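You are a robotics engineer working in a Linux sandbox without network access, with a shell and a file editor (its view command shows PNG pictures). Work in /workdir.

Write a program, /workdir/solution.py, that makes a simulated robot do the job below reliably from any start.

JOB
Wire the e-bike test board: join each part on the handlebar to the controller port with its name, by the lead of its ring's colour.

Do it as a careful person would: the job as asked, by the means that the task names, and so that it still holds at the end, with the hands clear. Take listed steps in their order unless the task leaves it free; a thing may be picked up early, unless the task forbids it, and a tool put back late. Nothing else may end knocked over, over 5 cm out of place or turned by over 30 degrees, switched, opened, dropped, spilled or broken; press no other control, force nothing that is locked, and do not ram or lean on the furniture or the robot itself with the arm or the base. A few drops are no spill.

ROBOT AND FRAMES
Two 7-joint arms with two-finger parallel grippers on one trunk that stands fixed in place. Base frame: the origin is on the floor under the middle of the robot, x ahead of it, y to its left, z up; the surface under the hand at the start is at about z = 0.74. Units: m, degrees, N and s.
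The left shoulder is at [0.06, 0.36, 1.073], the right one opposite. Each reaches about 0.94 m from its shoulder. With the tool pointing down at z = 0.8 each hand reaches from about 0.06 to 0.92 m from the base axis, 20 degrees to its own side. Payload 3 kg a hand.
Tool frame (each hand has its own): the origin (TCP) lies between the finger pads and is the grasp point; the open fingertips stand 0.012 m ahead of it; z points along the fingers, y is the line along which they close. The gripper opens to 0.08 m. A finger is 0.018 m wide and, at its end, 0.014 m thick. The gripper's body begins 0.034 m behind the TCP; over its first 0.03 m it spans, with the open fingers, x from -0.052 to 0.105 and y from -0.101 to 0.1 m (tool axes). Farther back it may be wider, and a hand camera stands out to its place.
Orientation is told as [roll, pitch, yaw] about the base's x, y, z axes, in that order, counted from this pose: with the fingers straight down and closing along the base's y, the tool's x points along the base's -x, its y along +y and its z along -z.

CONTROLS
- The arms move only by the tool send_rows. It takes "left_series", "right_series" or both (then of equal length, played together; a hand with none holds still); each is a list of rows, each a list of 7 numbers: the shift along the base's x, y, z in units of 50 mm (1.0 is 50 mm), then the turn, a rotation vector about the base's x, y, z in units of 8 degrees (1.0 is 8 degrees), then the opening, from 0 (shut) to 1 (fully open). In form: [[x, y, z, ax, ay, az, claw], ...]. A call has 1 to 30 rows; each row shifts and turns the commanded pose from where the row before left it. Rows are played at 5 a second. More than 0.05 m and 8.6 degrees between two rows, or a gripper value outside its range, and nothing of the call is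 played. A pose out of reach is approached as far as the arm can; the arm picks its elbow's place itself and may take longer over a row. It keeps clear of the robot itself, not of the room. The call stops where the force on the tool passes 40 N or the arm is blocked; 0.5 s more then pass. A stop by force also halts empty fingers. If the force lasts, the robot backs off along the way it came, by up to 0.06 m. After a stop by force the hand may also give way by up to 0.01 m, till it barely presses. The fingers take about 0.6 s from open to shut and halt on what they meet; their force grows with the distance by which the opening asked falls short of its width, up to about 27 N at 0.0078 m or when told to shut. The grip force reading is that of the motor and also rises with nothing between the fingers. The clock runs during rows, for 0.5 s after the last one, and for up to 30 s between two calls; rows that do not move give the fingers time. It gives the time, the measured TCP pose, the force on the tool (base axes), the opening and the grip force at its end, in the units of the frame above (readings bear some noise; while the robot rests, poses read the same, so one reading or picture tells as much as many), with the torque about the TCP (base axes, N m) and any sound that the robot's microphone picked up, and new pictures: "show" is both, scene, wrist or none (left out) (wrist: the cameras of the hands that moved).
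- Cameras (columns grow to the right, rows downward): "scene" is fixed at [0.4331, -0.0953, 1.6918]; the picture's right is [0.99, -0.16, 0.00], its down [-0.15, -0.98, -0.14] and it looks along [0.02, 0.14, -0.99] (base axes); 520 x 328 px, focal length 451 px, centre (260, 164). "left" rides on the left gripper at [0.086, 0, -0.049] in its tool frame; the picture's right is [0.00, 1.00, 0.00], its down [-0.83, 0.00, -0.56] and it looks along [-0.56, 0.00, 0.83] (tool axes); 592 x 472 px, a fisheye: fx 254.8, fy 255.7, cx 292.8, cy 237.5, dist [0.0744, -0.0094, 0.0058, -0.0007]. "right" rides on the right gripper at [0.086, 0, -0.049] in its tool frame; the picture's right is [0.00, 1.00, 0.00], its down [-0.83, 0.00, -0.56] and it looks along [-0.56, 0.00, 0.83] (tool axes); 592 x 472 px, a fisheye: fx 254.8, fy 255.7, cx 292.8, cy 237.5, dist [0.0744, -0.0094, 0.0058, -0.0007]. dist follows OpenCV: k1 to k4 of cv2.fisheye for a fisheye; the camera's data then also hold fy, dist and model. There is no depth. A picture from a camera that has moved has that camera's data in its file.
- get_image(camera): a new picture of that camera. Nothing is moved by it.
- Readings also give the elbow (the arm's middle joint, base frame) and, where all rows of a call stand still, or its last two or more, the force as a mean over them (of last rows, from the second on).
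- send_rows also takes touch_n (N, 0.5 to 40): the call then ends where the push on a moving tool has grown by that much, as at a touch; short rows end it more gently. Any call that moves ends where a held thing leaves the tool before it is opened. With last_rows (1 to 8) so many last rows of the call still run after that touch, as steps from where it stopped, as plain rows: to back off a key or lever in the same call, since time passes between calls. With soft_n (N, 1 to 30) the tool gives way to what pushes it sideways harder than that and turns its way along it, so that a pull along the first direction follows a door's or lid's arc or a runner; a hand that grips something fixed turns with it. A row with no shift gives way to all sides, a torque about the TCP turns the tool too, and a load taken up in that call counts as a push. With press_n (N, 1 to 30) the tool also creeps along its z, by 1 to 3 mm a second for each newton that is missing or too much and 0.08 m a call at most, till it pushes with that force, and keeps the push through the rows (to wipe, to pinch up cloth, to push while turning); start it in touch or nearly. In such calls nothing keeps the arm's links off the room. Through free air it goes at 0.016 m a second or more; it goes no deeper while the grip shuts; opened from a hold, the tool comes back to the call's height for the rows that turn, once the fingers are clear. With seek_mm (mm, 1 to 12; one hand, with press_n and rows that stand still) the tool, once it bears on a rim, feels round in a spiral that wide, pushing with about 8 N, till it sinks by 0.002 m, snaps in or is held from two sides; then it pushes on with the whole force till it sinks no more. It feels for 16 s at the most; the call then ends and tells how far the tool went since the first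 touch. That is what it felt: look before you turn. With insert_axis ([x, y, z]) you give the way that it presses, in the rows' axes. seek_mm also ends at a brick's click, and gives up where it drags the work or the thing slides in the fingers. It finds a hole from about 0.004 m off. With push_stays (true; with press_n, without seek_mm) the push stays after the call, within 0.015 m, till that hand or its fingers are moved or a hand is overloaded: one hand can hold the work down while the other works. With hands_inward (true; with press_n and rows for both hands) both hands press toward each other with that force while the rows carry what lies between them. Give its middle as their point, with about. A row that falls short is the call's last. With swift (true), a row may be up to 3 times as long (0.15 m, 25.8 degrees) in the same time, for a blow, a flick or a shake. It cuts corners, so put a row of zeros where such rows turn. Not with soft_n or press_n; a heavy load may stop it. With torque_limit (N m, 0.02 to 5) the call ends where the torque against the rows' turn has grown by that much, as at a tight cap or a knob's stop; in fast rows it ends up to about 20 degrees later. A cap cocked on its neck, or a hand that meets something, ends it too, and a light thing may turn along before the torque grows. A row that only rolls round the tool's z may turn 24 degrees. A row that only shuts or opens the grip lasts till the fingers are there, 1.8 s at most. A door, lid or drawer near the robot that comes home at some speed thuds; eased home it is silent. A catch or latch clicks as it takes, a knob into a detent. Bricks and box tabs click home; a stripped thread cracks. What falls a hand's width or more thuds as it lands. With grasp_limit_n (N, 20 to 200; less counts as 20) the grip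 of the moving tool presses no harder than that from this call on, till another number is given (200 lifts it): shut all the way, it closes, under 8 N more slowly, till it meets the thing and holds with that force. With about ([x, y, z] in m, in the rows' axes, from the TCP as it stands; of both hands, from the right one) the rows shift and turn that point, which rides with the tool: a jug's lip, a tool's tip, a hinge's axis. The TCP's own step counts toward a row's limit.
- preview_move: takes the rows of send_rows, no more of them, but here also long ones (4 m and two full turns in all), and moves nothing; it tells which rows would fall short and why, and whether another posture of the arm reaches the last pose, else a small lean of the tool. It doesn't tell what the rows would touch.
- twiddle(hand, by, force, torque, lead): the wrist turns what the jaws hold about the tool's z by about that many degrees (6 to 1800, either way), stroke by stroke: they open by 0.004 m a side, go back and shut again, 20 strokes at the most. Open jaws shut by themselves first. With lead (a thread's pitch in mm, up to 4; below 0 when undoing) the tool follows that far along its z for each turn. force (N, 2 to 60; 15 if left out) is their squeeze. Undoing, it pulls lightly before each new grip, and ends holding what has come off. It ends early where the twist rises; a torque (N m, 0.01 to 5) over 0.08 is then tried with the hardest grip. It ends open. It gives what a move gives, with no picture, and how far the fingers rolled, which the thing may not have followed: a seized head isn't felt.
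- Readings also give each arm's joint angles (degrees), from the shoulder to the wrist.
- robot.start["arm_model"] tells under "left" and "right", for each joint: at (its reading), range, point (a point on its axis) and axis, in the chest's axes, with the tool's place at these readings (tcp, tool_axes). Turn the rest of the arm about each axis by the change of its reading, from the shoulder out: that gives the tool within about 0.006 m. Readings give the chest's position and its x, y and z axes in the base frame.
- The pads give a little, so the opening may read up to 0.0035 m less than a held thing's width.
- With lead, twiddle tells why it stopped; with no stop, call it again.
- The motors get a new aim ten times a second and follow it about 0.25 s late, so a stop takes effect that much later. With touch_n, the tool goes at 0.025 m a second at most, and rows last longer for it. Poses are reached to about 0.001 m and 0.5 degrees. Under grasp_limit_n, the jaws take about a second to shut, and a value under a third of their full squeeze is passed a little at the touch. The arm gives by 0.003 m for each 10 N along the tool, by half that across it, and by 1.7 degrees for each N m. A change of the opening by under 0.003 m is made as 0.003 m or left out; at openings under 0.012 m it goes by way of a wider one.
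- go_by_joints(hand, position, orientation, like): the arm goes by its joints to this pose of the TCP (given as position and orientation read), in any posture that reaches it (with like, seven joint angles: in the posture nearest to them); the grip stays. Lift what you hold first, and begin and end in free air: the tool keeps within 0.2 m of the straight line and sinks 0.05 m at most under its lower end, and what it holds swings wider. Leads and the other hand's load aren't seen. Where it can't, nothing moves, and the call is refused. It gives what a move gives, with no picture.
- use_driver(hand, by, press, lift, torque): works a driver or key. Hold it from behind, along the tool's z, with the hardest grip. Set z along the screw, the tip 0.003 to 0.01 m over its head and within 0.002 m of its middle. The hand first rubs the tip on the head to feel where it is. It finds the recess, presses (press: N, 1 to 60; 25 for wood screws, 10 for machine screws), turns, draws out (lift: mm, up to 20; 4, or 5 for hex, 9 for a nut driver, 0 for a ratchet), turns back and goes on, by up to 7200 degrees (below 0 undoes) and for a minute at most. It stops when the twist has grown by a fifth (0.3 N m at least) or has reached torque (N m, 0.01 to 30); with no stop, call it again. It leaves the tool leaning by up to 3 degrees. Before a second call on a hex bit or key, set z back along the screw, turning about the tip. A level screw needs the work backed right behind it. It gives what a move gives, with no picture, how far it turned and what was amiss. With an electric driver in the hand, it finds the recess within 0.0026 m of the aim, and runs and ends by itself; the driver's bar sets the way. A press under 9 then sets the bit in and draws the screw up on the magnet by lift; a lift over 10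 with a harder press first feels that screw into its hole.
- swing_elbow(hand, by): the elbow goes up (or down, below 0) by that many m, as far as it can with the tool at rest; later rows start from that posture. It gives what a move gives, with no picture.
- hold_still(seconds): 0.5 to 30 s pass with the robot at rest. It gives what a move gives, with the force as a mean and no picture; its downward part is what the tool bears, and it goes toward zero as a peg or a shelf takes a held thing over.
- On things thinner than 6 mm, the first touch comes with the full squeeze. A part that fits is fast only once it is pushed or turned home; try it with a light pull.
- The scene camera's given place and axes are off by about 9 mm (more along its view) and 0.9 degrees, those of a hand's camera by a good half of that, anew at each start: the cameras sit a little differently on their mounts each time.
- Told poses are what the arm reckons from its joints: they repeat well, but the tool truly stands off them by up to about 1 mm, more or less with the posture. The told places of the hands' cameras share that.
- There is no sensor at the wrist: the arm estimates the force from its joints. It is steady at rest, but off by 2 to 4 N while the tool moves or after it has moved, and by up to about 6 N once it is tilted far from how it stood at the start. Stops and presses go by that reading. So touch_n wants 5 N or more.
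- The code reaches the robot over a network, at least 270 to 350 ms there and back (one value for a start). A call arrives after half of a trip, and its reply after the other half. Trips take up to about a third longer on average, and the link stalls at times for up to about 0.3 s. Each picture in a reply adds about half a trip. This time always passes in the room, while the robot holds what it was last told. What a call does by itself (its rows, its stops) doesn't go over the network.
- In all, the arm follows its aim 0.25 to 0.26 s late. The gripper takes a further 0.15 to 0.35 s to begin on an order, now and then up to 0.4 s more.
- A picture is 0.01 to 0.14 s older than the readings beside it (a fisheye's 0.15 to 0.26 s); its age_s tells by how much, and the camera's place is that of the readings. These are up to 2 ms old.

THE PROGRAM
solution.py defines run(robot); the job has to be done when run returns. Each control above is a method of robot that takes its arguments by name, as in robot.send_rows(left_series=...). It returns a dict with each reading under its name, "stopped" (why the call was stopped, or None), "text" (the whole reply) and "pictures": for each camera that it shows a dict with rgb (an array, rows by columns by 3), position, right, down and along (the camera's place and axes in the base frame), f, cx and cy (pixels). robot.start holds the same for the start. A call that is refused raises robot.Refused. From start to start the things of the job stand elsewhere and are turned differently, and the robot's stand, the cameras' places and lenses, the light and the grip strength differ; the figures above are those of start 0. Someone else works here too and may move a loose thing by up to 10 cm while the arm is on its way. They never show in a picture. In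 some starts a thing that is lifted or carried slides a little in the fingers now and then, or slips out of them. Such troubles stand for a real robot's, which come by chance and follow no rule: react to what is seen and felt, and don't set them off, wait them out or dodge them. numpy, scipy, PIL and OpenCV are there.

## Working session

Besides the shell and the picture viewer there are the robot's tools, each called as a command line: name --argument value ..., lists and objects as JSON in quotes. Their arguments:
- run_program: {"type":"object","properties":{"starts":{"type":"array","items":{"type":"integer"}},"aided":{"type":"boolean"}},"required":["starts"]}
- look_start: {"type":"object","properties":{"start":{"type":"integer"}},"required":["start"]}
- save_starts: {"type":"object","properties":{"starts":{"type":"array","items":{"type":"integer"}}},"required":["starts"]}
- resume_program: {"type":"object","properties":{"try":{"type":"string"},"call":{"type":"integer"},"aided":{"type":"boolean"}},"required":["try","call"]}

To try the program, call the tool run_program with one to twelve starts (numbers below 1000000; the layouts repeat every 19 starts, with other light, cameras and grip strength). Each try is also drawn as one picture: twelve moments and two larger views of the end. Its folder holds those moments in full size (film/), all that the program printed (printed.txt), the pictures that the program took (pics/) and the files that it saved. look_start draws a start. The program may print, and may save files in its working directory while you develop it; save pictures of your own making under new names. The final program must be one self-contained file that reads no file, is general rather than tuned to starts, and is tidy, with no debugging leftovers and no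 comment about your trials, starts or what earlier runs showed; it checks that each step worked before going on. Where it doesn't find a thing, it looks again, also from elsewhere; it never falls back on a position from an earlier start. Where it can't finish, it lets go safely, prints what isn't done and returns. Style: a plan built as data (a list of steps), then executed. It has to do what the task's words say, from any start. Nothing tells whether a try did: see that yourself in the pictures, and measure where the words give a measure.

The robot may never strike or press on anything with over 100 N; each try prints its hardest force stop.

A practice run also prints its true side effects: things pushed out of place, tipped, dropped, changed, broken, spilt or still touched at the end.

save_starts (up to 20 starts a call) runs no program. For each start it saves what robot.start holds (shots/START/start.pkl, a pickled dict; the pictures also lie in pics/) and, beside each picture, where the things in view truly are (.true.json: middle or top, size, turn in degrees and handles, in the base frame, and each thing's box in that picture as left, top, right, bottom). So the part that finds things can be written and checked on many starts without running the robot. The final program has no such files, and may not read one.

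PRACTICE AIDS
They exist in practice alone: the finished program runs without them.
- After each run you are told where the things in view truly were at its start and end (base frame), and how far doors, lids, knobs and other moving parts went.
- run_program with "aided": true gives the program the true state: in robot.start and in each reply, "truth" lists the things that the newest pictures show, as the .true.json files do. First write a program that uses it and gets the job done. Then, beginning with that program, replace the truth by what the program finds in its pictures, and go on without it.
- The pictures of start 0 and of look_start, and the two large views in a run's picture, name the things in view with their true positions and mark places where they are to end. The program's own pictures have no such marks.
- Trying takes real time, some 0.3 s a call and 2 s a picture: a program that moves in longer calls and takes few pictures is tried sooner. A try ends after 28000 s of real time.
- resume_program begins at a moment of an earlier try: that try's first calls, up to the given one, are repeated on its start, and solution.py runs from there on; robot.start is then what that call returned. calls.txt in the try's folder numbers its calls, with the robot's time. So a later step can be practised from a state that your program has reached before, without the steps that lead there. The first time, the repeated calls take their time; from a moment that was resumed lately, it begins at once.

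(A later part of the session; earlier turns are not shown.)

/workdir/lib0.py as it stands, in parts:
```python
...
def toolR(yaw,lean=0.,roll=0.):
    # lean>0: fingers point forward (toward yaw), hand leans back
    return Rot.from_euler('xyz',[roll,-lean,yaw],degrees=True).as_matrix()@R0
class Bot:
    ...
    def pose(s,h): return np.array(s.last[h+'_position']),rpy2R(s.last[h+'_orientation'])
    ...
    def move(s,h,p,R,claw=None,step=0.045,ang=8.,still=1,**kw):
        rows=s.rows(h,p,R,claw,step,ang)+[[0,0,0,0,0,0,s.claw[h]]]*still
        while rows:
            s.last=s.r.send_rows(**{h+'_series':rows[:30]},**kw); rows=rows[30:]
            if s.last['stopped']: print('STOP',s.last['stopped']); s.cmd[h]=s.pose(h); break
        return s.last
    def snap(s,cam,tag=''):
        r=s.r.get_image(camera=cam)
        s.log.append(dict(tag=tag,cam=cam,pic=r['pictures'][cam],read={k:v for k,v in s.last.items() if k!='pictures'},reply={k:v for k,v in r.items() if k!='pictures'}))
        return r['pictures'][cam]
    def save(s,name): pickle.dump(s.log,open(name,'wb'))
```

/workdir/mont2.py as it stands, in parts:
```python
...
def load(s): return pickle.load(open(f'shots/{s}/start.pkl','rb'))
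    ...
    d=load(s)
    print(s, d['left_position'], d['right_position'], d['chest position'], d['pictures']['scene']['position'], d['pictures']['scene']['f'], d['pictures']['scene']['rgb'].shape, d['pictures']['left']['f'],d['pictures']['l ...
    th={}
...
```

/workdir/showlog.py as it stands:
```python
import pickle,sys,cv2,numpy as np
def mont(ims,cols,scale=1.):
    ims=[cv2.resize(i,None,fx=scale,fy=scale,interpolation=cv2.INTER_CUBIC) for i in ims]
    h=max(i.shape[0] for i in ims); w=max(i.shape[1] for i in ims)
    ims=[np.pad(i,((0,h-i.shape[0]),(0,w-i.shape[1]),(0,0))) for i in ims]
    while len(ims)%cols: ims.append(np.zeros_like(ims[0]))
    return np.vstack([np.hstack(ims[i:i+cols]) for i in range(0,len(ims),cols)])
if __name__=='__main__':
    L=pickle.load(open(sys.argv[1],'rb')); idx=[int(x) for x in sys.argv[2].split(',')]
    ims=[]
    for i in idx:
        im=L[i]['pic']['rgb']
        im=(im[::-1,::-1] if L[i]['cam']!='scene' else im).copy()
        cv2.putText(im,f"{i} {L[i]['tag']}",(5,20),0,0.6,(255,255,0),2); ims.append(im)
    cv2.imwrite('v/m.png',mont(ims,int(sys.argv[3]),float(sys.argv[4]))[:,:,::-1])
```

run_program --starts '[0]' --aided true

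```text
start 0: the program ran to its end; ended at 95 s after 65 calls; force stops 0; side effects: none; picture: runs/005_start0/film.png
truly, at the start (base frame, m): orange lead middle [0.502, -0.077, 0.743]; orange plug middle [0.378, 0.05, 0.746], turned 44.0 degrees; orange plug middle [0.626, -0.204, 0.746], turned -136.0 degrees; yellow lead middle [0.543, 0.039, 0.743]; yellow plug middle [0.42, 0.168, 0.746], turned 43.0 degrees; yellow plug middle [0.665, -0.09, 0.746], turned -137.0 degrees; green lead middle [0.43, -0.043, 0.743]; green plug middle [0.314, 0.092, 0.746], turned 40.0 degrees; green plug middle [0.545, -0.178, 0.746], turned -140.0 degrees; blue lead middle [0.475, -0.013, 0.743]; blue plug middle [0.349, 0.113, 0.746], turned 45.0 degrees; blue plug middle [0.601, -0.138, 0.746], turned -135.0 degrees; red lead middle [0.545, -0.037, 0.743]; red plug middle [0.416, 0.086, 0.746], turned 47.0 degrees; red plug middle [0.674, -0.159, 0.746], turned -133.0 degrees
truly, at the end (base frame, m): orange lead middle [0.502, -0.077, 0.743]; orange plug middle [0.378, 0.05, 0.746], turned 44.0 degrees; orange plug middle [0.626, -0.204, 0.747], turned -136.0 degrees; yellow lead middle [0.543, 0.039, 0.743]; yellow plug middle [0.42, 0.168, 0.746], turned 43.0 degrees; yellow plug middle [0.665, -0.09, 0.746], turned -137.0 degrees; green lead middle [0.43, -0.043, 0.743]; green plug middle [0.314, 0.092, 0.746], turned 40.0 degrees; green plug middle [0.544, -0.179, 0.746], turned -140.0 degrees; blue lead middle [0.561, -0.046, 0.772]; blue plug middle [0.563, 0.046, 0.78], turned -45.0 degrees; blue plug middle [0.66, 0.006, 0.817], turned -28.0 degrees; red lead middle [0.545, -0.037, 0.743]; red plug middle [0.416, 0.086, 0.747],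 turned 46.0 degrees; red plug middle [0.675, -0.159, 0.746], turned -133.0 degrees
the force on the tool changed by as much as was asked; the commanded pose now lies on the row's line, as far along as the tool got
touch t 61.9 [ 0.2157 -0.1068  0.7602] err [0. 0. 0.] [0.2, -28.1, -9.7] F [-0.6 -2.8  0.9] w 0.0235 0.1 ["stopped in row 12 (right hand): the force on the tool changed by as much as was asked; the commanded pose now lies on the row's line, as far along as the tool got"]
down2 t 63.4 [ 0.2153 -0.1066  0.76  ] err [0.3 0.5 4.2] [0.6, -28.4, -10.4] F [ 0.8 -4.1  9.6] w 0.0233 0.1 []
shut t 66.0 [ 0.214  -0.1059  0.7596] err [-1.   1.2  3.8] [0.3, -28.1, -10.1] F [-1.3 -3.5  9.5] w 0.0118 27.1 []
up t 67.8 [ 0.2153 -0.1077  0.8258] err [ 0.3 -0.6  0. ] [0.0, -27.9, -10.1] F [-2.  -2.1 -1. ] w 0.0118 26.9 []
over t 71.0 [ 0.0949 -0.0441  0.8732] err [-0.1  0.6  0.1] [0.1, -28.0, 44.6] F [-1.8 -0.8  1.9] w 0.0118 27.1 []
front t 74.2 [0.095  0.0195 0.843 ] err [ 0.   0.2 -0.1] [0.1, -28.0, 44.5] F [-2.3 -2.   0.3] w 0.0118 26.3 []
[([0.0011, -0.0134, 0.78], -45.0, 90), ([0.0959, 0.0219, 0.83], -46.0, 90)]
in0 t 76.1 [0.095  0.0242 0.843 ] err [ 0.   0.9 -0.1] [0.1, -28.0, 44.5] F [-2.4 -1.3  0.2] w 0.0118 27.2 []
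in1 t 77.5 [0.0955 0.0253 0.8432] err [0.5 0.  0.1] [0.1, -28.0, 44.5] F [-2.2 -1.6  1. ] w 0.0118 26.8 []
in2 t 79.0 [0.0953 0.0262 0.8428] err [ 0.3 -1.1 -0.3] [0.1, -27.8, 44.5] F [-1.8 -6.1  1.8] w 0.0118 26.6 []
in3 t 80.4 [0.0953 0.0263 0.8416] err [ 0.3 -3.  -1.5] [0.1, -27.5, 44.5] F [ -2.2 -11.1   2.7] w 0.0118 27.1 []
in4 t 81.9 [0.0955 0.0264 0.8414] err [ 0.5 -4.9 -1.7] [0.2, -27.3, 44.4] F [ -2.4 -14.7   2.2] w 0.0118 26.8 []
in5 t 83.3 [0.096  0.0272 0.8397] err [ 1.  -6.1 -3.4] [0.2, -27.0, 44.4] F [ -2.2 -18.9   1.2] w 0.0118 27.2 []
in6 t 84.7 [0.0957 0.0287 0.8394] err [ 0.7 -6.6 -3.7] [0.2, -26.9, 44.4] F [ -1.8 -20.    0.1] w 0.0118 27.2 []
in7 t 86.2 [0.0959 0.0304 0.8393] err [ 0.9 -6.9 -3.8] [0.2, -26.9, 44.4] F [ -2.4 -20.3  -0.3] w 0.0118 26.4 []
[([0.0011, -0.0134, 0.78], -45.0, 90), ([0.0966, 0.0297, 0.826], -40.0, 99)]
relax t 88.2 [0.0957 0.0301 0.8396] err [-0.2 -0.3  0.3] [0.1, -28.0, 44.5] F [-2.5 -2.1  2.5] w 0.0118 26.9 []
open t 90.1 [0.0958 0.0301 0.8396] err [-0.1 -0.3  0.3] [0.1, -28.0, 44.5] F [-2.6 -1.7  2.5] w 0.0216 0.1 []
[([0.0011, -0.0134, 0.78], -45.0, 90), ([0.098, 0.0269, 0.817], -28.0, 103)]
away t 92.2 [0.0961 0.0105 0.8891] err [ 0.2  0.1 -0.2] [0.1, -28.0, 44.5] F [-1.2 -1.2  0. ] w 0.0216 0.1 []
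[([0.0011, -0.0134, 0.78], -45.0, 90), ([0.098, 0.0269, 0.817], -28.0, 103)]
```

```bash
cd /workdir; head -32 runs/005*/printed.txt
```

```text
above t 10.0 [-0.1945 -0.1168  0.9244] err [ 0.1  0.6 -0.5] [0.2, -15.0, 134.8] F [ 1.5 -0.5  3. ] w 0.0237 0.0 []
hover t 12.0 [-0.1947 -0.1179  0.7843] err [-0.1 -0.5 -0.6] [-0.2, -14.9, 134.9] F [-0.6  0.3  0.8] w 0.0237 0.2 []
STOP stopped in row 13 (right hand): the force on the tool changed by as much as was asked; the commanded pose now lies on the row's line, as far along as the tool got
touch t 16.1 [-0.1949 -0.1172  0.7539] err [0. 0. 0.] [-0.2, -14.9, 134.9] F [-1.1 -0.6  1.7] w 0.0237 0.0 ["stopped in row 13 (right hand): the force on the tool changed by as much as was asked; the commanded pose now lies on the row's line, as far along as the tool got"]
down2 t 17.5 [-0.194  -0.1179  0.7548] err [ 0.6 -0.5 -0.1] [0.1, -15.3, 134.9] F [-0.4  0.7  1.9] w 0.0237 0.0 []
shut t 20.1 [-0.194  -0.1179  0.7548] err [ 0.6 -0.5 -0.1] [0.1, -15.3, 134.9] F [-0.3  0.8  2. ] w 0.012 26.8 []
up t 21.9 [-0.1941 -0.1175  0.8253] err [ 0.5 -0.1  0.4] [0.1, -15.3, 134.8] F [-0.2 -0.4  0.8] w 0.012 26.7 []
over t 25.9 [ 6.000e-04 -9.680e-02  8.178e-01] err [0.6 0.2 0.6] [0.0, -15.2, 45.3] F [-1.5 -2.9  1.9] w 0.012 26.9 []
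front t 29.1 [ 6.00e-04 -3.27e-02  7.88e-01] err [0.6 0.3 0.8] [0.0, -15.1, 45.3] F [-1.2 -1.2  0.8] w 0.012 27.4 []
[([0.0011, -0.029, 0.779], -44.0, 90), ([0.2175, -0.1054, 0.747], -101.0, 90)]
in0 t 31.1 [ 4.000e-04 -2.910e-02  7.879e-01] err [ 0.4 -0.1  0.7] [0.0, -15.2, 45.3] F [-1.2 -1.   1.4] w 0.012 27.1 []
in1 t 32.6 [ 0.0012 -0.0274  0.788 ] err [ 1.2 -0.4  0.8] [0.0, -15.2, 45.3] F [-0.2 -2.2  0.9] w 0.012 27.0 []
in2 t 34.1 [ 4.000e-04 -2.530e-02  7.886e-01] err [ 0.4 -0.3  1.4] [0.0, -15.2, 45.4] F [-1.2 -5.2  3. ] w 0.012 27.1 []
in3 t 35.5 [ 2.000e-04 -2.410e-02  7.885e-01] err [ 0.2 -1.1  1.3] [0.1, -15.2, 45.0] F [-1.3 -6.6  4.4] w 0.012 26.8 []
in4 t 37.0 [ 1.000e-04 -2.310e-02  7.885e-01] err [ 0.1 -2.1  1.3] [0.1, -15.1, 45.0] F [-1.4 -8.9  5.6] w 0.012 27.0 []
in5 t 38.4 [ 0.     -0.0222  0.7883] err [ 0.  -3.2  1.1] [0.1, -15.0, 45.0] F [ -2.3 -12.8   6.8] w 0.012 27.2 []
in6 t 39.8 [ 1.000e-04 -2.170e-02  7.883e-01] err [ 0.1 -4.7  1.1] [0.1, -15.0, 45.0] F [ -1.9 -15.1   6.7] w 0.012 27.1 []
in7 t 41.3 [ 3.000e-04 -1.770e-02  7.884e-01] err [ 0.3 -2.7  1.2] [0.1, -15.1, 45.0] F [ -1.9 -11.4   6. ] w 0.012 26.7 ['heard: snap']
in8 t 42.7 [ 1.000e-04 -1.700e-02  7.885e-01] err [ 0.1 -4.   1.3] [0.1, -14.9, 44.9] F [ -1.1 -16.3   7.5] w 0.012 27.3 []
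in9 t 44.1 [ 2.000e-04 -1.690e-02  7.885e-01] err [ 0.2 -5.9  1.3] [0.2, -14.8, 45.0] F [ -2.3 -20.7   8.8] w 0.012 26.9 []
[([0.0011, -0.0134, 0.78], -45.0, 90), ([0.2175, -0.1054, 0.747], -100.0, 90)]
relax t 46.1 [ 2.000e-04 -1.690e-02  7.884e-01] err [ 0.   0.  -0.1] [0.1, -15.0, 45.1] F [-2.4 -2.1  0.5] w 0.012 27.0 []
open t 48.2 [ 0.0009 -0.0163  0.7893] err [0.7 0.6 0.8] [0.1, -15.1, 45.1] F [-1.2 -2.3  0.6] w 0.0218 0.1 []
[([0.0011, -0.0134, 0.78], -45.0, 90), ([0.2175, -0.1054, 0.747], -100.0, 90)]
away t 50.3 [ 0.0009 -0.0371  0.8386] err [ 0.7 -0.2  0.1] [0.1, -15.0, 45.1] F [-0.6 -1.1  0.5] w 0.0218 0.1 []
[([0.0011, -0.0134, 0.78], -45.0, 90), ([0.2175, -0.1054, 0.747], -100.0, 90)]
above t 56.2 [ 0.2157 -0.1073  0.9263] err [ 0.7 -0.2  0.5] [0.2, -28.1, -9.8] F [ 0.4 -1.8 -0.6] w 0.0235 0.0 []
hover t 58.2 [ 0.216  -0.1069  0.7861] err [1.  0.2 0.3] [0.2, -28.1, -9.7] F [-2.3 -1.4 -0.2] w 0.0235 0.1 []
STOP stopped in row 12 (right hand): the force on the tool changed by as much as was asked; the commanded pose now lies on the row's line, as far along as the tool got
touch t 61.9 [ 0.2157 -0.1068  0.7602] err [0. 0. 0.] [0.2, -28.1, -9.7] F [-0.6 -2.8  0.9] w 0.0235 0.1 ["stopped in row 12 (right hand): the force on the tool changed by as much as was asked; the commanded pose now lies on the row's line, as far along as the tool got"]
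down2 t 63.4 [ 0.2153 -0.1066  0.76  ] err [0.3 0.5 4.2] [0.6, -28.4, -10.4] F [ 0.8 -4.1  9.6] w 0.0233 0.1 []
shut t 66.0 [ 0.214  -0.1059  0.7596] err [-1.   1.2  3.8] [0.3, -28.1, -10.1] F [-1.3 -3.5  9.5] w 0.0118 27.1 []
```

```bash
cd /workdir; python3 showlog.py runs/005_start0/log.pkl 3,6,7,9,10,11,12,16,20 3 1.0
```

```text
(no output)
```

View /workdir/v/m.png

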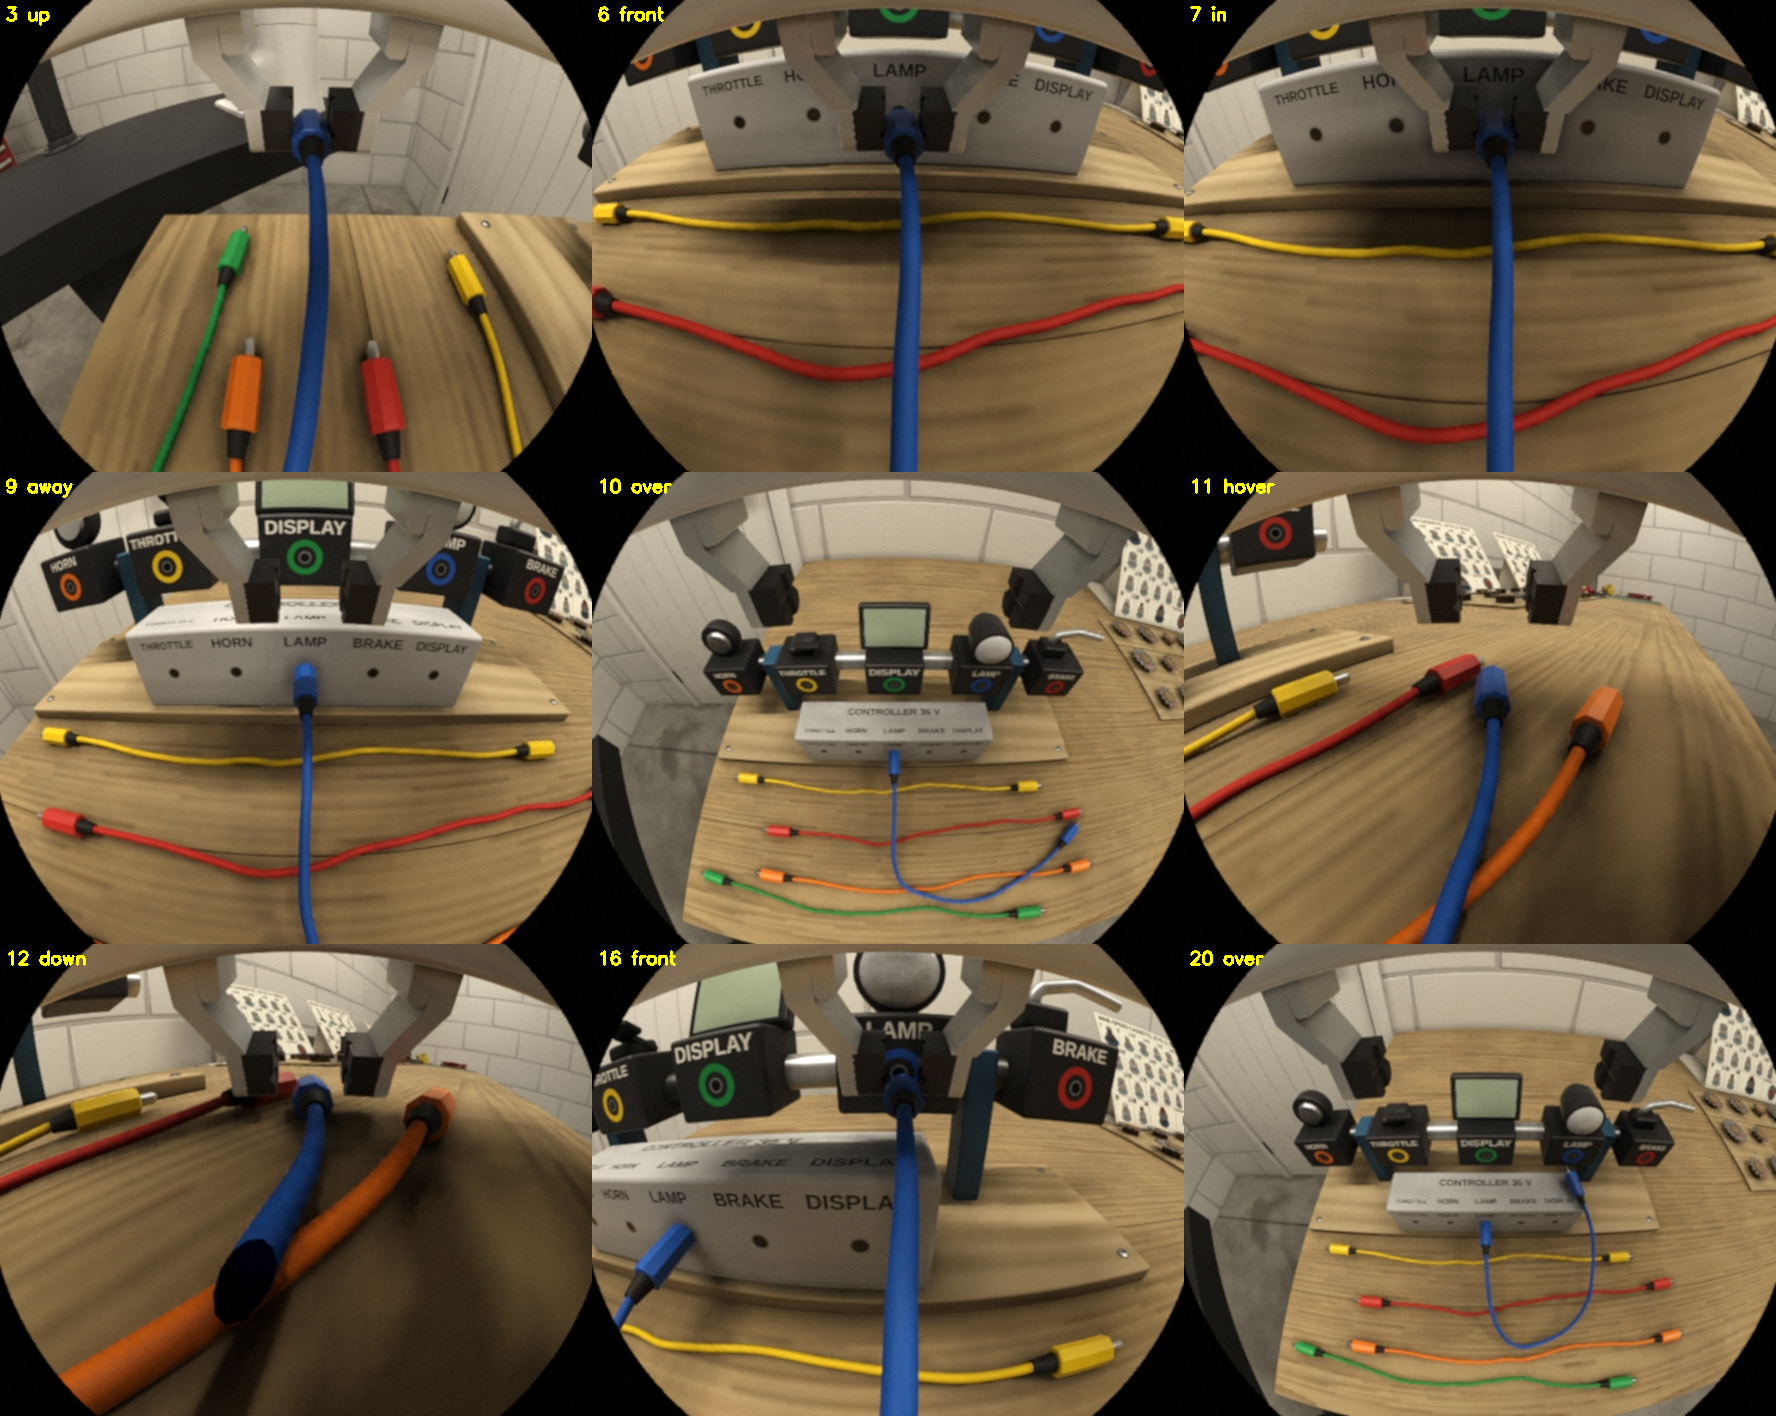

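```bash
cd /workdir; cat > lib1.py <<'E'
exec(open('/workdir/lib0.py').read())
U=np.array([1,-1,0])/2**.5; N=np.array([1,1,0])/2**.5; Z=np.array([0,0,1.])
O=np.array([0.5717,0.0563,0])
def B(p): p=np.array(p)-O; return np.round([p@U,p@N,p[2]],4)
def W(u,n,z): return O+u*U+n*N+z*Z
def rep(b,t=''):
    l=b.last; f=np.array(l.get('right_mean force',l['right_ft_force']))
    known=('t:','left','right','chest')
    print(t,'t',l['t'],B(l['right_position']).tolist(),'err',np.round((B(l['right_position'])-B(b.cmd['right'][0]))*1e3,1),l['right_orientation'],'F',np.round([f@U,f@N,f[2]],1),'w',l['right_gripper_width'],[x[:300] for x in l['text'].split('\n') if not x.startswith(known)])
def look(b,tag,cam='right'):
    b.snap(cam,tag); b.truth=b.log[-1]['reply']['truth']
def plugs(b,c): return [t for t in b.truth if t['name']==c+' plug']
def pt(b,c): print('   ',c,[ (B(t['centre']).tolist(),t.get('yaw'),t.get('tilt')) for t in plugs(b,c)])
def path(b,pts,step=0.03,still=1,**kw):
    rows=[]
    for p,R in pts: rows+=b.rows('right',p,R,None,step)
    rows+=[[0,0,0,0,0,0,b.claw['right']]]*still
    while rows:
        b.last=b.r.send_rows(right_series=rows[:30],**kw); rows=rows[30:]
        if b.last['stopped']: print('STOP',b.last['stopped']); b.cmd['right']=b.pose('right'); break
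def survey(b,tag,n=3):
    b.claw['right']=1
    for u,nn,z,yaw,lean in [(0.17,-0.06,0.97,45,-12),(-0.08,-0.06,0.97,45,-12),(0.05,-0.15,0.95,45,5)][:n]:
        path(b,[(W(u,nn,z),toolR(yaw,lean))],step=0.045,still=2); look(b,tag)
def pick(b,t,lean):
    P=t['centre']; yaw=t['yaw']+90
    d=np.array([np.cos(np.radians(yaw)),np.sin(np.radians(yaw)),0]); th=np.radians(lean)
    h=0.012*np.cos(th)+0.009*np.sin(th)+0.0008
    T=np.array([P[0],P[1],0.74+h])-0.004*d
    b.claw['right']=0.25
    path(b,[(T+0.17*Z,toolR(yaw,lean)),(T+0.04*Z,toolR(yaw,lean))],still=2,step=0.04); look(b,'hover')
    path(b,[(T,toolR(yaw,lean))],step=0.005,still=1,touch_n=7); rep(b,'down')
    b.claw['right']=0; path(b,[],still=3); rep(b,'shut')
    return yaw
def insert(b,c,hole,lean,off=(0,0),via=None):
    look(b,'held'); T=b.pose('right')[0]
    t=min(plugs(b,c),key=lambda t:np.linalg.norm(t['centre']-T))
    E=hole-0.018*N+0.0085*Z
    path(b,[(E-0.022*N,toolR(45,lean))],step=0.015,still=2); rep(b,'front'); look(b,'front'); pt(b,c)
    T=b.pose('right')[0]; t=min(plugs(b,c),key=lambda t:np.linalg.norm(t['centre']-T))
    E=hole-0.014*N+(T-t['centre'])+off[0]*U+off[1]*Z
    path(b,[(E-0.013*N,toolR(45,lean))],step=0.005,still=1); rep(b,'near')
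    b.last=b.r.send_rows(right_series=[[0]*7]*2,press_n=24,seek_mm=4,insert_axis=list(N)); rep(b,'seek'); b.cmd['right']=b.pose('right')
    print('   want',B(E))
    look(b,'in'); pt(b,c)
    b.claw['right']=0.25; path(b,[],still=3); rep(b,'open')
    p=b.cmd['right'][0]
    path(b,[(p+0.03*Z-0.012*N,toolR(45,lean)),(p+0.12*Z-0.05*N,toolR(45,lean))],step=0.02); rep(b,'away')
PORT=dict(yellow=-0.08,orange=-0.04,blue=0,red=0.04,green=0.08); SOCK=dict(orange=-0.19,yellow=-0.095,green=0,blue=0.095,red=0.19)
def first(b,c,lane,off=(0,0)):
    t=max(plugs(b,c),key=lambda t:B(t['centre'])[0]); yaw=pick(b,t,20)
    p=B(b.cmd['right'][0]); up=PORT[c]
    path(b,[(W(p[0],p[1],0.775),toolR(yaw,20)),(W(p[0]+0.15,-0.12,0.80),toolR(-45,20)),(W(0.45,-0.12,0.95),toolR(-45,20)),(W(0.42,-0.12,1.07),toolR(-45,20))],step=0.03); rep(b,'pulled'); look(b,'hang','scene'); look(b,'hang'); pt(b,c)
    path(b,[(W(0.33,-0.08,1.07),toolR(45,20)),(W(up+0.22,lane,1.07),toolR(135,20))],step=0.03,still=3); look(b,'turned','scene'); pt(b,c)
    path(b,[(W(up+0.13,lane,0.96),toolR(135,20)),(W(up+0.04,lane+0.02,0.89),toolR(110,20))],step=0.02); look(b,'laid','scene'); pt(b,c)
    path(b,[(W(up,-0.08,0.87),toolR(45,20)),(W(up,-0.05,0.80),toolR(45,20))],step=0.02)
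    insert(b,c,W(up,0,0.7788),20,off)
def second(b,c,off=(0,0)):
    lean=28 if c=='blue' else 20
    t=min(plugs(b,c),key=lambda t:t['centre'][2]); yaw=pick(b,t,lean); p=B(b.cmd['right'][0]); us=SOCK[c]
    path(b,[(W(p[0]-0.03,p[1],0.87),toolR(yaw,lean)),(W(us,-0.05,0.89),toolR(45,lean)),(W(us,-0.01,0.86),toolR(45,lean))],step=0.025)
    insert(b,c,W(us,0.0523,0.8338),lean,off)
E
cat > solution.py <<'E'
exec(open('/workdir/lib1.py').read())
def run(robot):
    b=Bot(robot)
    b.move('left',[0.25,0.6,1.1],toolR(0))
    try:
        survey(b,'s0')
        first(b,'green',-0.17); survey(b,'s1'); pt(b,'green')
        second(b,'green',(0.002,0)); survey(b,'s2'); pt(b,'green')
        first(b,'blue',-0.18,(0,0.0)); survey(b,'s3'); pt(b,'blue')
        second(b,'blue',(0,-0.0025)); survey(b,'s4'); pt(b,'blue')
        t=max(plugs(b,'yellow'),key=lambda t:B(t['centre'])[0]); p=B(t['centre'])
        b.claw['right']=0
        path(b,[(W(p[0],p[1]-0.03,0.9),toolR(45,10)),(W(p[0],p[1]+0.002,0.78),toolR(45,10))],still=2); look(b,'press')
        path(b,[(W(p[0],p[1]+0.002,0.76),toolR(45,10))],step=0.002,still=0,touch_n=5); rep(b,'touch')
        q=B(b.cmd['right'][0])
        path(b,[(W(q[0],q[1],q[2]-0.002),toolR(45,10))],still=2); rep(b,'pressed')
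        path(b,[(W(q[0]+0.06,q[1],q[2]-0.002),toolR(45,10))],step=0.01,still=0); rep(b,'drag'); look(b,'drag'); pt(b,'yellow')
        path(b,[(W(q[0]+0.13,q[1]-0.02,q[2]-0.002),toolR(45,10))],step=0.01,still=0); rep(b,'drag'); look(b,'drag'); pt(b,'yellow')
        path(b,[(W(q[0]+0.13,q[1]-0.05,0.9),toolR(45,10))]); survey(b,'s5',1); pt(b,'yellow')
    finally: b.save('log.pkl')
E
```

```text
(no output)
```

run_program --starts '[0]' --aided true

```text
start 0: the program ran to its end; ended at 209 s after 108 calls; force stops 1, the hardest at 40 N; side effects: none; picture: runs/006_start0/film.png
truly, at the start (base frame, m): orange lead middle [0.502, -0.077, 0.743]; orange plug middle [0.378, 0.05, 0.746], turned 44.0 degrees; orange plug middle [0.626, -0.204, 0.746], turned -136.0 degrees; yellow lead middle [0.543, 0.039, 0.743]; yellow plug middle [0.42, 0.168, 0.746], turned 43.0 degrees; yellow plug middle [0.665, -0.09, 0.746], turned -137.0 degrees; green lead middle [0.43, -0.043, 0.743]; green plug middle [0.314, 0.092, 0.746], turned 40.0 degrees; green plug middle [0.545, -0.178, 0.746], turned -140.0 degrees; blue lead middle [0.475, -0.013, 0.743]; blue plug middle [0.349, 0.113, 0.746], turned 45.0 degrees; blue plug middle [0.601, -0.138, 0.746], turned -135.0 degrees; red lead middle [0.545, -0.037, 0.743]; red plug middle [0.416, 0.086, 0.746], turned 47.0 degrees; red plug middle [0.674, -0.159, 0.746], turned -133.0 degrees
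truly, at the end (base frame, m): orange lead middle [0.504, -0.076, 0.743]; orange plug middle [0.378, 0.05, 0.747], turned 44.0 degrees; orange plug middle [0.627, -0.203, 0.747], turned -139.0 degrees; yellow lead middle [0.544, 0.039, 0.743]; yellow plug middle [0.422, 0.168, 0.747], turned 44.0 degrees; yellow plug middle [0.667, -0.089, 0.746], turned -136.0 degrees; green lead middle [0.574, -0.035, 0.786]; green plug middle [0.6, 0.083, 0.835], turned -45.0 degrees; green plug middle [0.619, -0.01, 0.78], turned -45.0 degrees; blue lead middle [0.564, -0.039, 0.779]; blue plug middle [0.667, 0.016, 0.835], turned -45.0 degrees; blue plug middle [0.563, 0.046, 0.78], turned -45.0 degrees; red lead middle [0.545, -0.037, 0.743]; red plug middle [0.416, 0.086, 0.746], turned 47.0 degrees; red plug middle [0.674, -0.159, 0.746], turned -133.0 degrees
1  0.1] w 0.0118 []
front t 168.8 [0.0947, 0.0127, 0.8423] err [-0.3  0.4  0. ] [0.2, -27.9, 44.9] F [-1.2 -1.4  1.2] w 0.0118 []
    blue [([0.0959, 0.0163, 0.833], -45.0, 90), ([0.0011, -0.0134, 0.78], -45.0, 91)]
near t 170.7 [0.0933, 0.0219, 0.8409] err [-0.5  0.2  0.3] [0.2, -27.9, 44.9] F [-2.8 -3.1  1.8] w 0.0118 []
seek t 177.1 [0.0949, 0.0356, 0.8441] err [ 1.1 13.9  3.5] [0.3, -25.9, 45.0] F [ -1.9 -10.2   1.9] w 0.0118 ['the right tool went since the first touch: [0.0081, 0.0065, 0.004]', 'heard: snap', 'stopped in row 2 (right hand): it sank and bears again, or is held from two sides; the commanded pose is now the measured one']
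   want [0.0938 0.0347 0.8406]
    blue [([0.0959, 0.0389, 0.835], -45.0, 90), ([0.0011, -0.0134, 0.78], -45.0, 91)]
open t 179.4 [0.0949, 0.0356, 0.8441] err [0. 0. 0.] [0.3, -25.9, 45.0] F [-1.8 -1.1  0.5] w 0.0197 []
away t 181.9 [0.0949, -0.0141, 0.9636] err [ 0.   0.3 -0.5] [-0.1, -27.8, 45.1] F [-2.3 -0.8  1.7] w 0.0197 []
    blue [([0.0959, 0.0389, 0.835], -45.0, 90), ([0.0011, -0.0134, 0.78], -45.0, 91)]
STOP stopped in row 10 (right hand): the force on the tool changed by as much as was asked; the commanded pose now lies on the row's line, as far along as the tool got
touch t 197.0 [0.1684, -0.0346, 0.7655] err [0. 0. 0.] [-0.1, -10.0, 45.1] F [ 0.3 -1.3  2.5] w 0.0 ["stopped in row 10 (right hand): the force on the tool changed by as much as was asked; the commanded pose now lies on the row's line, as far along as the tool got"]
pressed t 198.5 [0.1686, -0.0349, 0.7653] err [ 0.2 -0.3  1.8] [-0.1, -10.1, 45.1] F [-1.1 -1.3  5.3] w 0.0 []
STOP stopped in row 3 (right hand): the force on the tool passed its limit at 40 N (the readings are from after the stop); the commanded pose is now the measured one
drag t 199.7 [0.1771, -0.0338, 0.7653] err [0. 0. 0.] [-0.2, -10.0, 45.1] F [-1.5 -0.9  2.4] w 0.0 ['stops so far: 1, the hardest at 40 N', 'stopped in row 3 (right hand): the force on the tool passed its limit at 40 N (the readings are from after the stop); the commanded pose is now the measured one']
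    yellow [([-0.1848, -0.0269, 0.747], 44.0, 90), ([0.1701, -0.0354, 0.746], -136.0, 90)]
drag t 203.7 [0.2983, -0.054, 0.7648] err [-0.1  0.6  1.3] [-0.1, -10.1, 45.1] F [-0.1 -0.8  1.4] w 0.0 ['stops so far: 1, the hardest at 40 N']
    yellow [([-0.1848, -0.0269, 0.747], 44.0, 90), ([0.1701, -0.0354, 0.746], -136.0, 90)]
    yellow [([-0.1848, -0.0269, 0.747], 44.0, 90), ([0.1701, -0.0354, 0.746], -136.0, 90)]
```

```bash
cd /workdir; head -c 9000 runs/006*/printed.txt
```

```text
down t 19.5 [0.1434, -0.1837, 0.7553] err [0.6 0.5 0.1] [-0.2, -20.0, -49.9] F [-0.8 -1.3  0.6] w 0.0197 []
shut t 21.3 [0.1435, -0.1839, 0.7553] err [0.7 0.3 0.1] [-0.2, -20.0, -49.9] F [-0.9 -1.2  0.5] w 0.0118 []
pulled t 26.3 [0.4205, -0.12, 1.0696] err [ 0.5  0.  -0.4] [0.0, -20.0, -45.2] F [ 2.  -1.7  0.4] w 0.0118 []
    green [([0.3172, -0.1202, 0.764], 49.0, 6), ([0.4233, -0.1202, 1.061], -135.0, 90)]
    green [([0.3314, -0.1372, 0.761], -149.0, 30), ([0.2981, -0.169, 1.061], 45.0, 90)]
    green [([0.3915, -0.1252, 0.747], -94.0, 90), ([0.1171, -0.1478, 0.881], 20.0, 90)]
front t 44.2 [0.0801, -0.0395, 0.7867] err [ 0.1  0.5 -0.6] [-0.2, -20.1, 45.1] F [-1.9 -1.9  0.7] w 0.0118 []
    green [([0.3363, -0.1435, 0.747], -121.0, 90), ([0.081, -0.0368, 0.778], -45.0, 90)]
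near t 46.4 [0.079, -0.0291, 0.7868] err [-0.1  0.7 -0.7] [-0.2, -20.1, 45.1] F [-0.7 -2.3  1. ] w 0.0118 []
seek t 51.5 [0.0798, -0.0156, 0.7886] err [ 0.7 14.2  1.1] [0.1, -17.5, 44.9] F [ -1.4 -11.3   4.3] w 0.0118 ['the right tool went since the first touch: [0.0052, 0.0052, 0.0013]', 'heard: snap', 'stopped in row 2 (right hand): it sank and bears again, or is held from two sides; the commanded pose is now the measured one']
   want [ 0.0791 -0.0168  0.7875]
    green [([0.3363, -0.1421, 0.747], -121.0, 90), ([0.0803, -0.0134, 0.78], -45.0, 90)]
open t 53.7 [0.0797, -0.0155, 0.7886] err [-0.1  0.1  0. ] [0.1, -17.5, 44.9] F [-1.2 -2.1  2.3] w 0.0197 []
away t 56.1 [0.08, -0.0653, 0.9081] err [ 0.2  0.3 -0.5] [0.0, -20.0, 44.9] F [ 0.4 -0.4 -0.7] w 0.0197 []
    green [([0.3363, -0.1421, 0.747], -121.0, 90), ([0.0803, -0.0134, 0.78], -45.0, 90)]
down t 71.8 [0.3328, -0.1429, 0.755] err [ 0.4  0.2 -0.2] [-0.1, -20.1, -30.8] F [-2.3 -1.2  1.8] w 0.0199 []
shut t 73.5 [0.3328, -0.1429, 0.7551] err [ 0.4  0.2 -0.1] [-0.1, -20.1, -30.8] F [-2.2 -1.1  1.7] w 0.012 []
front t 80.9 [0.0006, 0.0122, 0.8417] err [ 0.6 -0.1 -0.6] [-0.1, -20.2, 44.9] F [-1.4 -0.8  2. ] w 0.012 []
    green [([0.0011, 0.0148, 0.833], -45.0, 91), ([0.0803, -0.0134, 0.78], -45.0, 90)]
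near t 83.0 [0.0022, 0.0223, 0.8416] err [ 0.7 -0.4 -0.9] [-0.1, -20.2, 44.9] F [-1.4 -2.   0.9] w 0.012 []
seek t 87.5 [0.0005, 0.0361, 0.8434] err [-1.  13.4  0.9] [0.6, -18.2, 45.2] F [ -1.9 -10.2   2.3] w 0.012 ['the right tool went since the first touch: [0.006, 0.0059, 0.0006]', 'heard: snap', 'stopped in row 2 (right hand): it sank and bears again, or is held from two sides; the commanded pose is now the measured one']
   want [0.0015 0.0357 0.8425]
    green [([0.0011, 0.0389, 0.835], -45.0, 90), ([0.0803, -0.0134, 0.78], -45.0, 90)]
open t 89.9 [0.0005, 0.0361, 0.8434] err [0. 0. 0.] [0.6, -18.2, 45.2] F [-1.4 -2.4  2.1] w 0.0199 []
away t 92.4 [-0.0002, -0.0136, 0.9627] err [-0.7  0.3 -0.7] [0.0, -19.8, 44.9] F [-2.3 -0.8  1.5] w 0.0199 []
    green [([0.0011, 0.0389, 0.835], -45.0, 90), ([0.0803, -0.0134, 0.78], -45.0, 90)]
STOP stopped in row 10 (right hand): the force on the tool changed by as much as was asked; the commanded pose now lies on the row's line, as far along as the tool got
down t 109.0 [0.1532, -0.1159, 0.758] err [0. 0. 0.] [0.0, -20.0, -45.0] F [-0.4 -1.7  1.5] w 0.0197 ["stopped in row 10 (right hand): the force on the tool changed by as much as was asked; the commanded pose now lies on the row's line, as far along as the tool got"]
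shut t 110.7 [0.1532, -0.1165, 0.7578] err [ 0.  -0.6 -0.2] [-0.2, -20.0, -44.9] F [ 0.2 -2.6  2.5] w 0.0118 []
pulled t 115.5 [0.4205, -0.1204, 1.0689] err [ 0.5 -0.4 -1.1] [0.0, -20.1, -44.9] F [-1.  -3.3  1.4] w 0.0118 []
    blue [([0.308, -0.1209, 0.762], 39.0, 22), ([0.4261, -0.1202, 1.058], -135.0, 90)]
    blue [([0.3002, -0.1471, 0.761], -159.0, 30), ([0.2161, -0.1789, 1.058], 44.0, 90)]
    blue [([0.2776, 0.0127, 0.751], -102.0, 66), ([0.0358, -0.157, 0.877], 20.0, 90)]
front t 133.5 [-0.0003, -0.0404, 0.7858] err [-0.3 -0.4 -1.5] [-0.2, -20.0, 45.3] F [-2.3 -1.4 -0.1] w 0.0118 []
    blue [([0.2712, -0.0955, 0.747], -113.0, 90), ([0.0004, -0.0354, 0.774], -45.0, 90)]
near t 135.4 [-0.0012, -0.0326, 0.7899] err [-0.5 -0.5 -0.7] [-0.2, -20.0, 45.3] F [-1.2 -1.2  0.8] w 0.0118 []
seek t 140.1 [0.0, -0.0164, 0.7904] err [ 0.7 15.7 -0.2] [-0.4, -17.2, 44.8] F [ -0.2 -10.5   2.7] w 0.0118 ['the right tool went since the first touch: [0.0066, 0.0062, 0.0004]', 'heard: snap', 'stopped in row 2 (right hand): it sank and bears again, or is held from two sides; the commanded pose is now the measured one']
   want [-7.000e-04 -1.910e-02  7.906e-01]
    blue [([0.2712, -0.0955, 0.747], -112.0, 90), ([0.0011, -0.0134, 0.78], -45.0, 91)]
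open t 142.4 [0.0, -0.0164, 0.7904] err [0. 0. 0.] [-0.4, -17.2, 44.8] F [-1.3 -2.5  0.6] w 0.0197 []
away t 144.8 [0.0002, -0.0665, 0.9105] err [ 0.2 -0.1  0.1] [0.2, -19.8, 45.1] F [-1.5 -1.2  1. ] w 0.0197 []
    blue [([0.2712, -0.0955, 0.747], -112.0, 90), ([0.0011, -0.0134, 0.78], -45.0, 91)]
down t 160.3 [0.2668, -0.0962, 0.7561] err [-0.8  0.8  0.5] [0.0, -28.0, -22.0] F [-0.8 -3.1  0.1] w 0.0199 []
shut t 162.1 [0.2668, -0.0964, 0.756] err [-0.8  0.6  0.4] [0.0, -28.0, -22.0] F [-0.8 -3.1  0.1] w 0.0118 []
front t 168.8 [0.0947, 0.0127, 0.8423] err [-0.3  0.4  0. ] [0.2, -27.9, 44.9] F [-1.2 -1.4  1.2] w 0.0118 []
    blue [([0.0959, 0.0163, 0.833], -45.0, 90), ([0.0011, -0.0134, 0.78], -45.0, 91)]
near t 170.7 [0.0933, 0.0219, 0.8409] err [-0.5  0.2  0.3] [0.2, -27.9, 44.9] F [-2.8 -3.1  1.8] w 0.0118 []
seek t 177.1 [0.0949, 0.0356, 0.8441] err [ 1.1 13.9  3.5] [0.3, -25.9, 45.0] F [ -1.9 -10.2   1.9] w 0.0118 ['the right tool went since the first touch: [0.0081, 0.0065, 0.004]', 'heard: snap', 'stopped in row 2 (right hand): it sank and bears again, or is held from two sides; the commanded pose is now the measured one']
   want [0.0938 0.0347 0.8406]
    blue [([0.0959, 0.0389, 0.835], -45.0, 90), ([0.0011, -0.0134, 0.78], -45.0, 91)]
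open t 179.4 [0.0949, 0.0356, 0.8441] err [0. 0. 0.] [0.3, -25.9, 45.0] F [-1.8 -1.1  0.5] w 0.0197 []
away t 181.9 [0.0949, -0.0141, 0.9636] err [ 0.   0.3 -0.5] [-0.1, -27.8, 45.1] F [-2.3 -0.8  1.7] w 0.0197 []
    blue [([0.0959, 0.0389, 0.835], -45.0, 90), ([0.0011, -0.0134, 0.78], -45.0, 91)]
STOP stopped in row 10 (right hand): the force on the tool changed by as much as was asked; the commanded pose now lies on the row's line, as far along as the tool got
touch t 197.0 [0.1684, -0.0346, 0.7655] err [0. 0. 0.] [-0.1, -10.0, 45.1] F [ 0.3 -1.3  2.5] w 0.0 ["stopped in row 10 (right hand): the force on the tool changed by as much as was asked; the commanded pose now lies on the row's line, as far along as the tool got"]
pressed t 198.5 [0.1686, -0.0349, 0.7653] err [ 0.2 -0.3  1.8] [-0.1, -10.1, 45.1] F [-1.1 -1.3  5.3] w 0.0 []
STOP stopped in row 3 (right hand): the force on the tool passed its limit at 40 N (the readings are from after the stop); the commanded pose is now the measured one
drag t 199.7 [0.1771, -0.0338, 0.7653] err [0. 0. 0.] [-0.2, -10.0, 45.1] F [-1.5 -0.9  2.4] w 0.0 ['stops so far: 1, the hardest at 40 N', 'stopped in row 3 (right hand): the force on the tool passed its limit at 40 N (the readings are from after the stop); the commanded pose is now the measured one']
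    yellow [([-0.1848, -0.0269, 0.747], 44.0, 90), ([0.1701, -0.0354, 0.746], -136.0, 90)]
drag t 203.7 [0.2983, -0.054, 0.7648] err [-0.1  0.6  1.3] [-0.1, -10.1, 45.1] F [-0.1 -0.8  1.4] w 0.0 ['stops so far: 1, the hardest at 40 N']
    yellow [([-0.1848, -0.0269, 0.747], 44.0, 90), ([0.1701, -0.0354, 0.746], -136.0, 90)]
    yellow [([-0.1848, -0.0269, 0.747], 44.0, 90), ([0.1701, -0.0354, 0.746], -136.0, 90)]
```

```bash
cd /workdir; python3 -c "
import pickle
L=pickle.load(open('runs/006_start0/log.pkl','rb'))
print([(i,l['tag']) for i,l in enumerate(L)])"; python3 showlog.py runs/006_start0/log.pkl 11,13,21,30,33,37,40,42,43 3 1.0
```

```text
[(0, 's0'), (1, 's0'), (2, 's0'), (3, 'hover'), (4, 'hang'), (5, 'hang'), (6, 'turned'), (7, 'laid'), (8, 'held'), (9, 'front'), (10, 'in'), (11, 's1'), (12, 's1'), (13, 's1'), (14, 'hover'), (15, 'held'), (16, 'front'), (17, 'in'), (18, 's2'), (19, 's2'), (20, 's2'), (21, 'hover'), (22, 'hang'), (23, 'hang'), (24, 'turned'), (25, 'laid'), (26, 'held'), (27, 'front'), (28, 'in'), (29, 's3'), (30, 's3'), (31, 's3'), (32, 'hover'), (33, 'held'), (34, 'front'), (35, 'in'), (36, 's4'), (37, 's4'), (38, 's4'), (39, 'press'), (40, 'drag'), (41, 'drag'), (42, 's5')]Traceback (most recent call last):
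  File "/workdir/showlog.py", line 12, in <module>
    im=L[i]['pic']['rgb']
       ~^^^
IndexError: list index out of range
```

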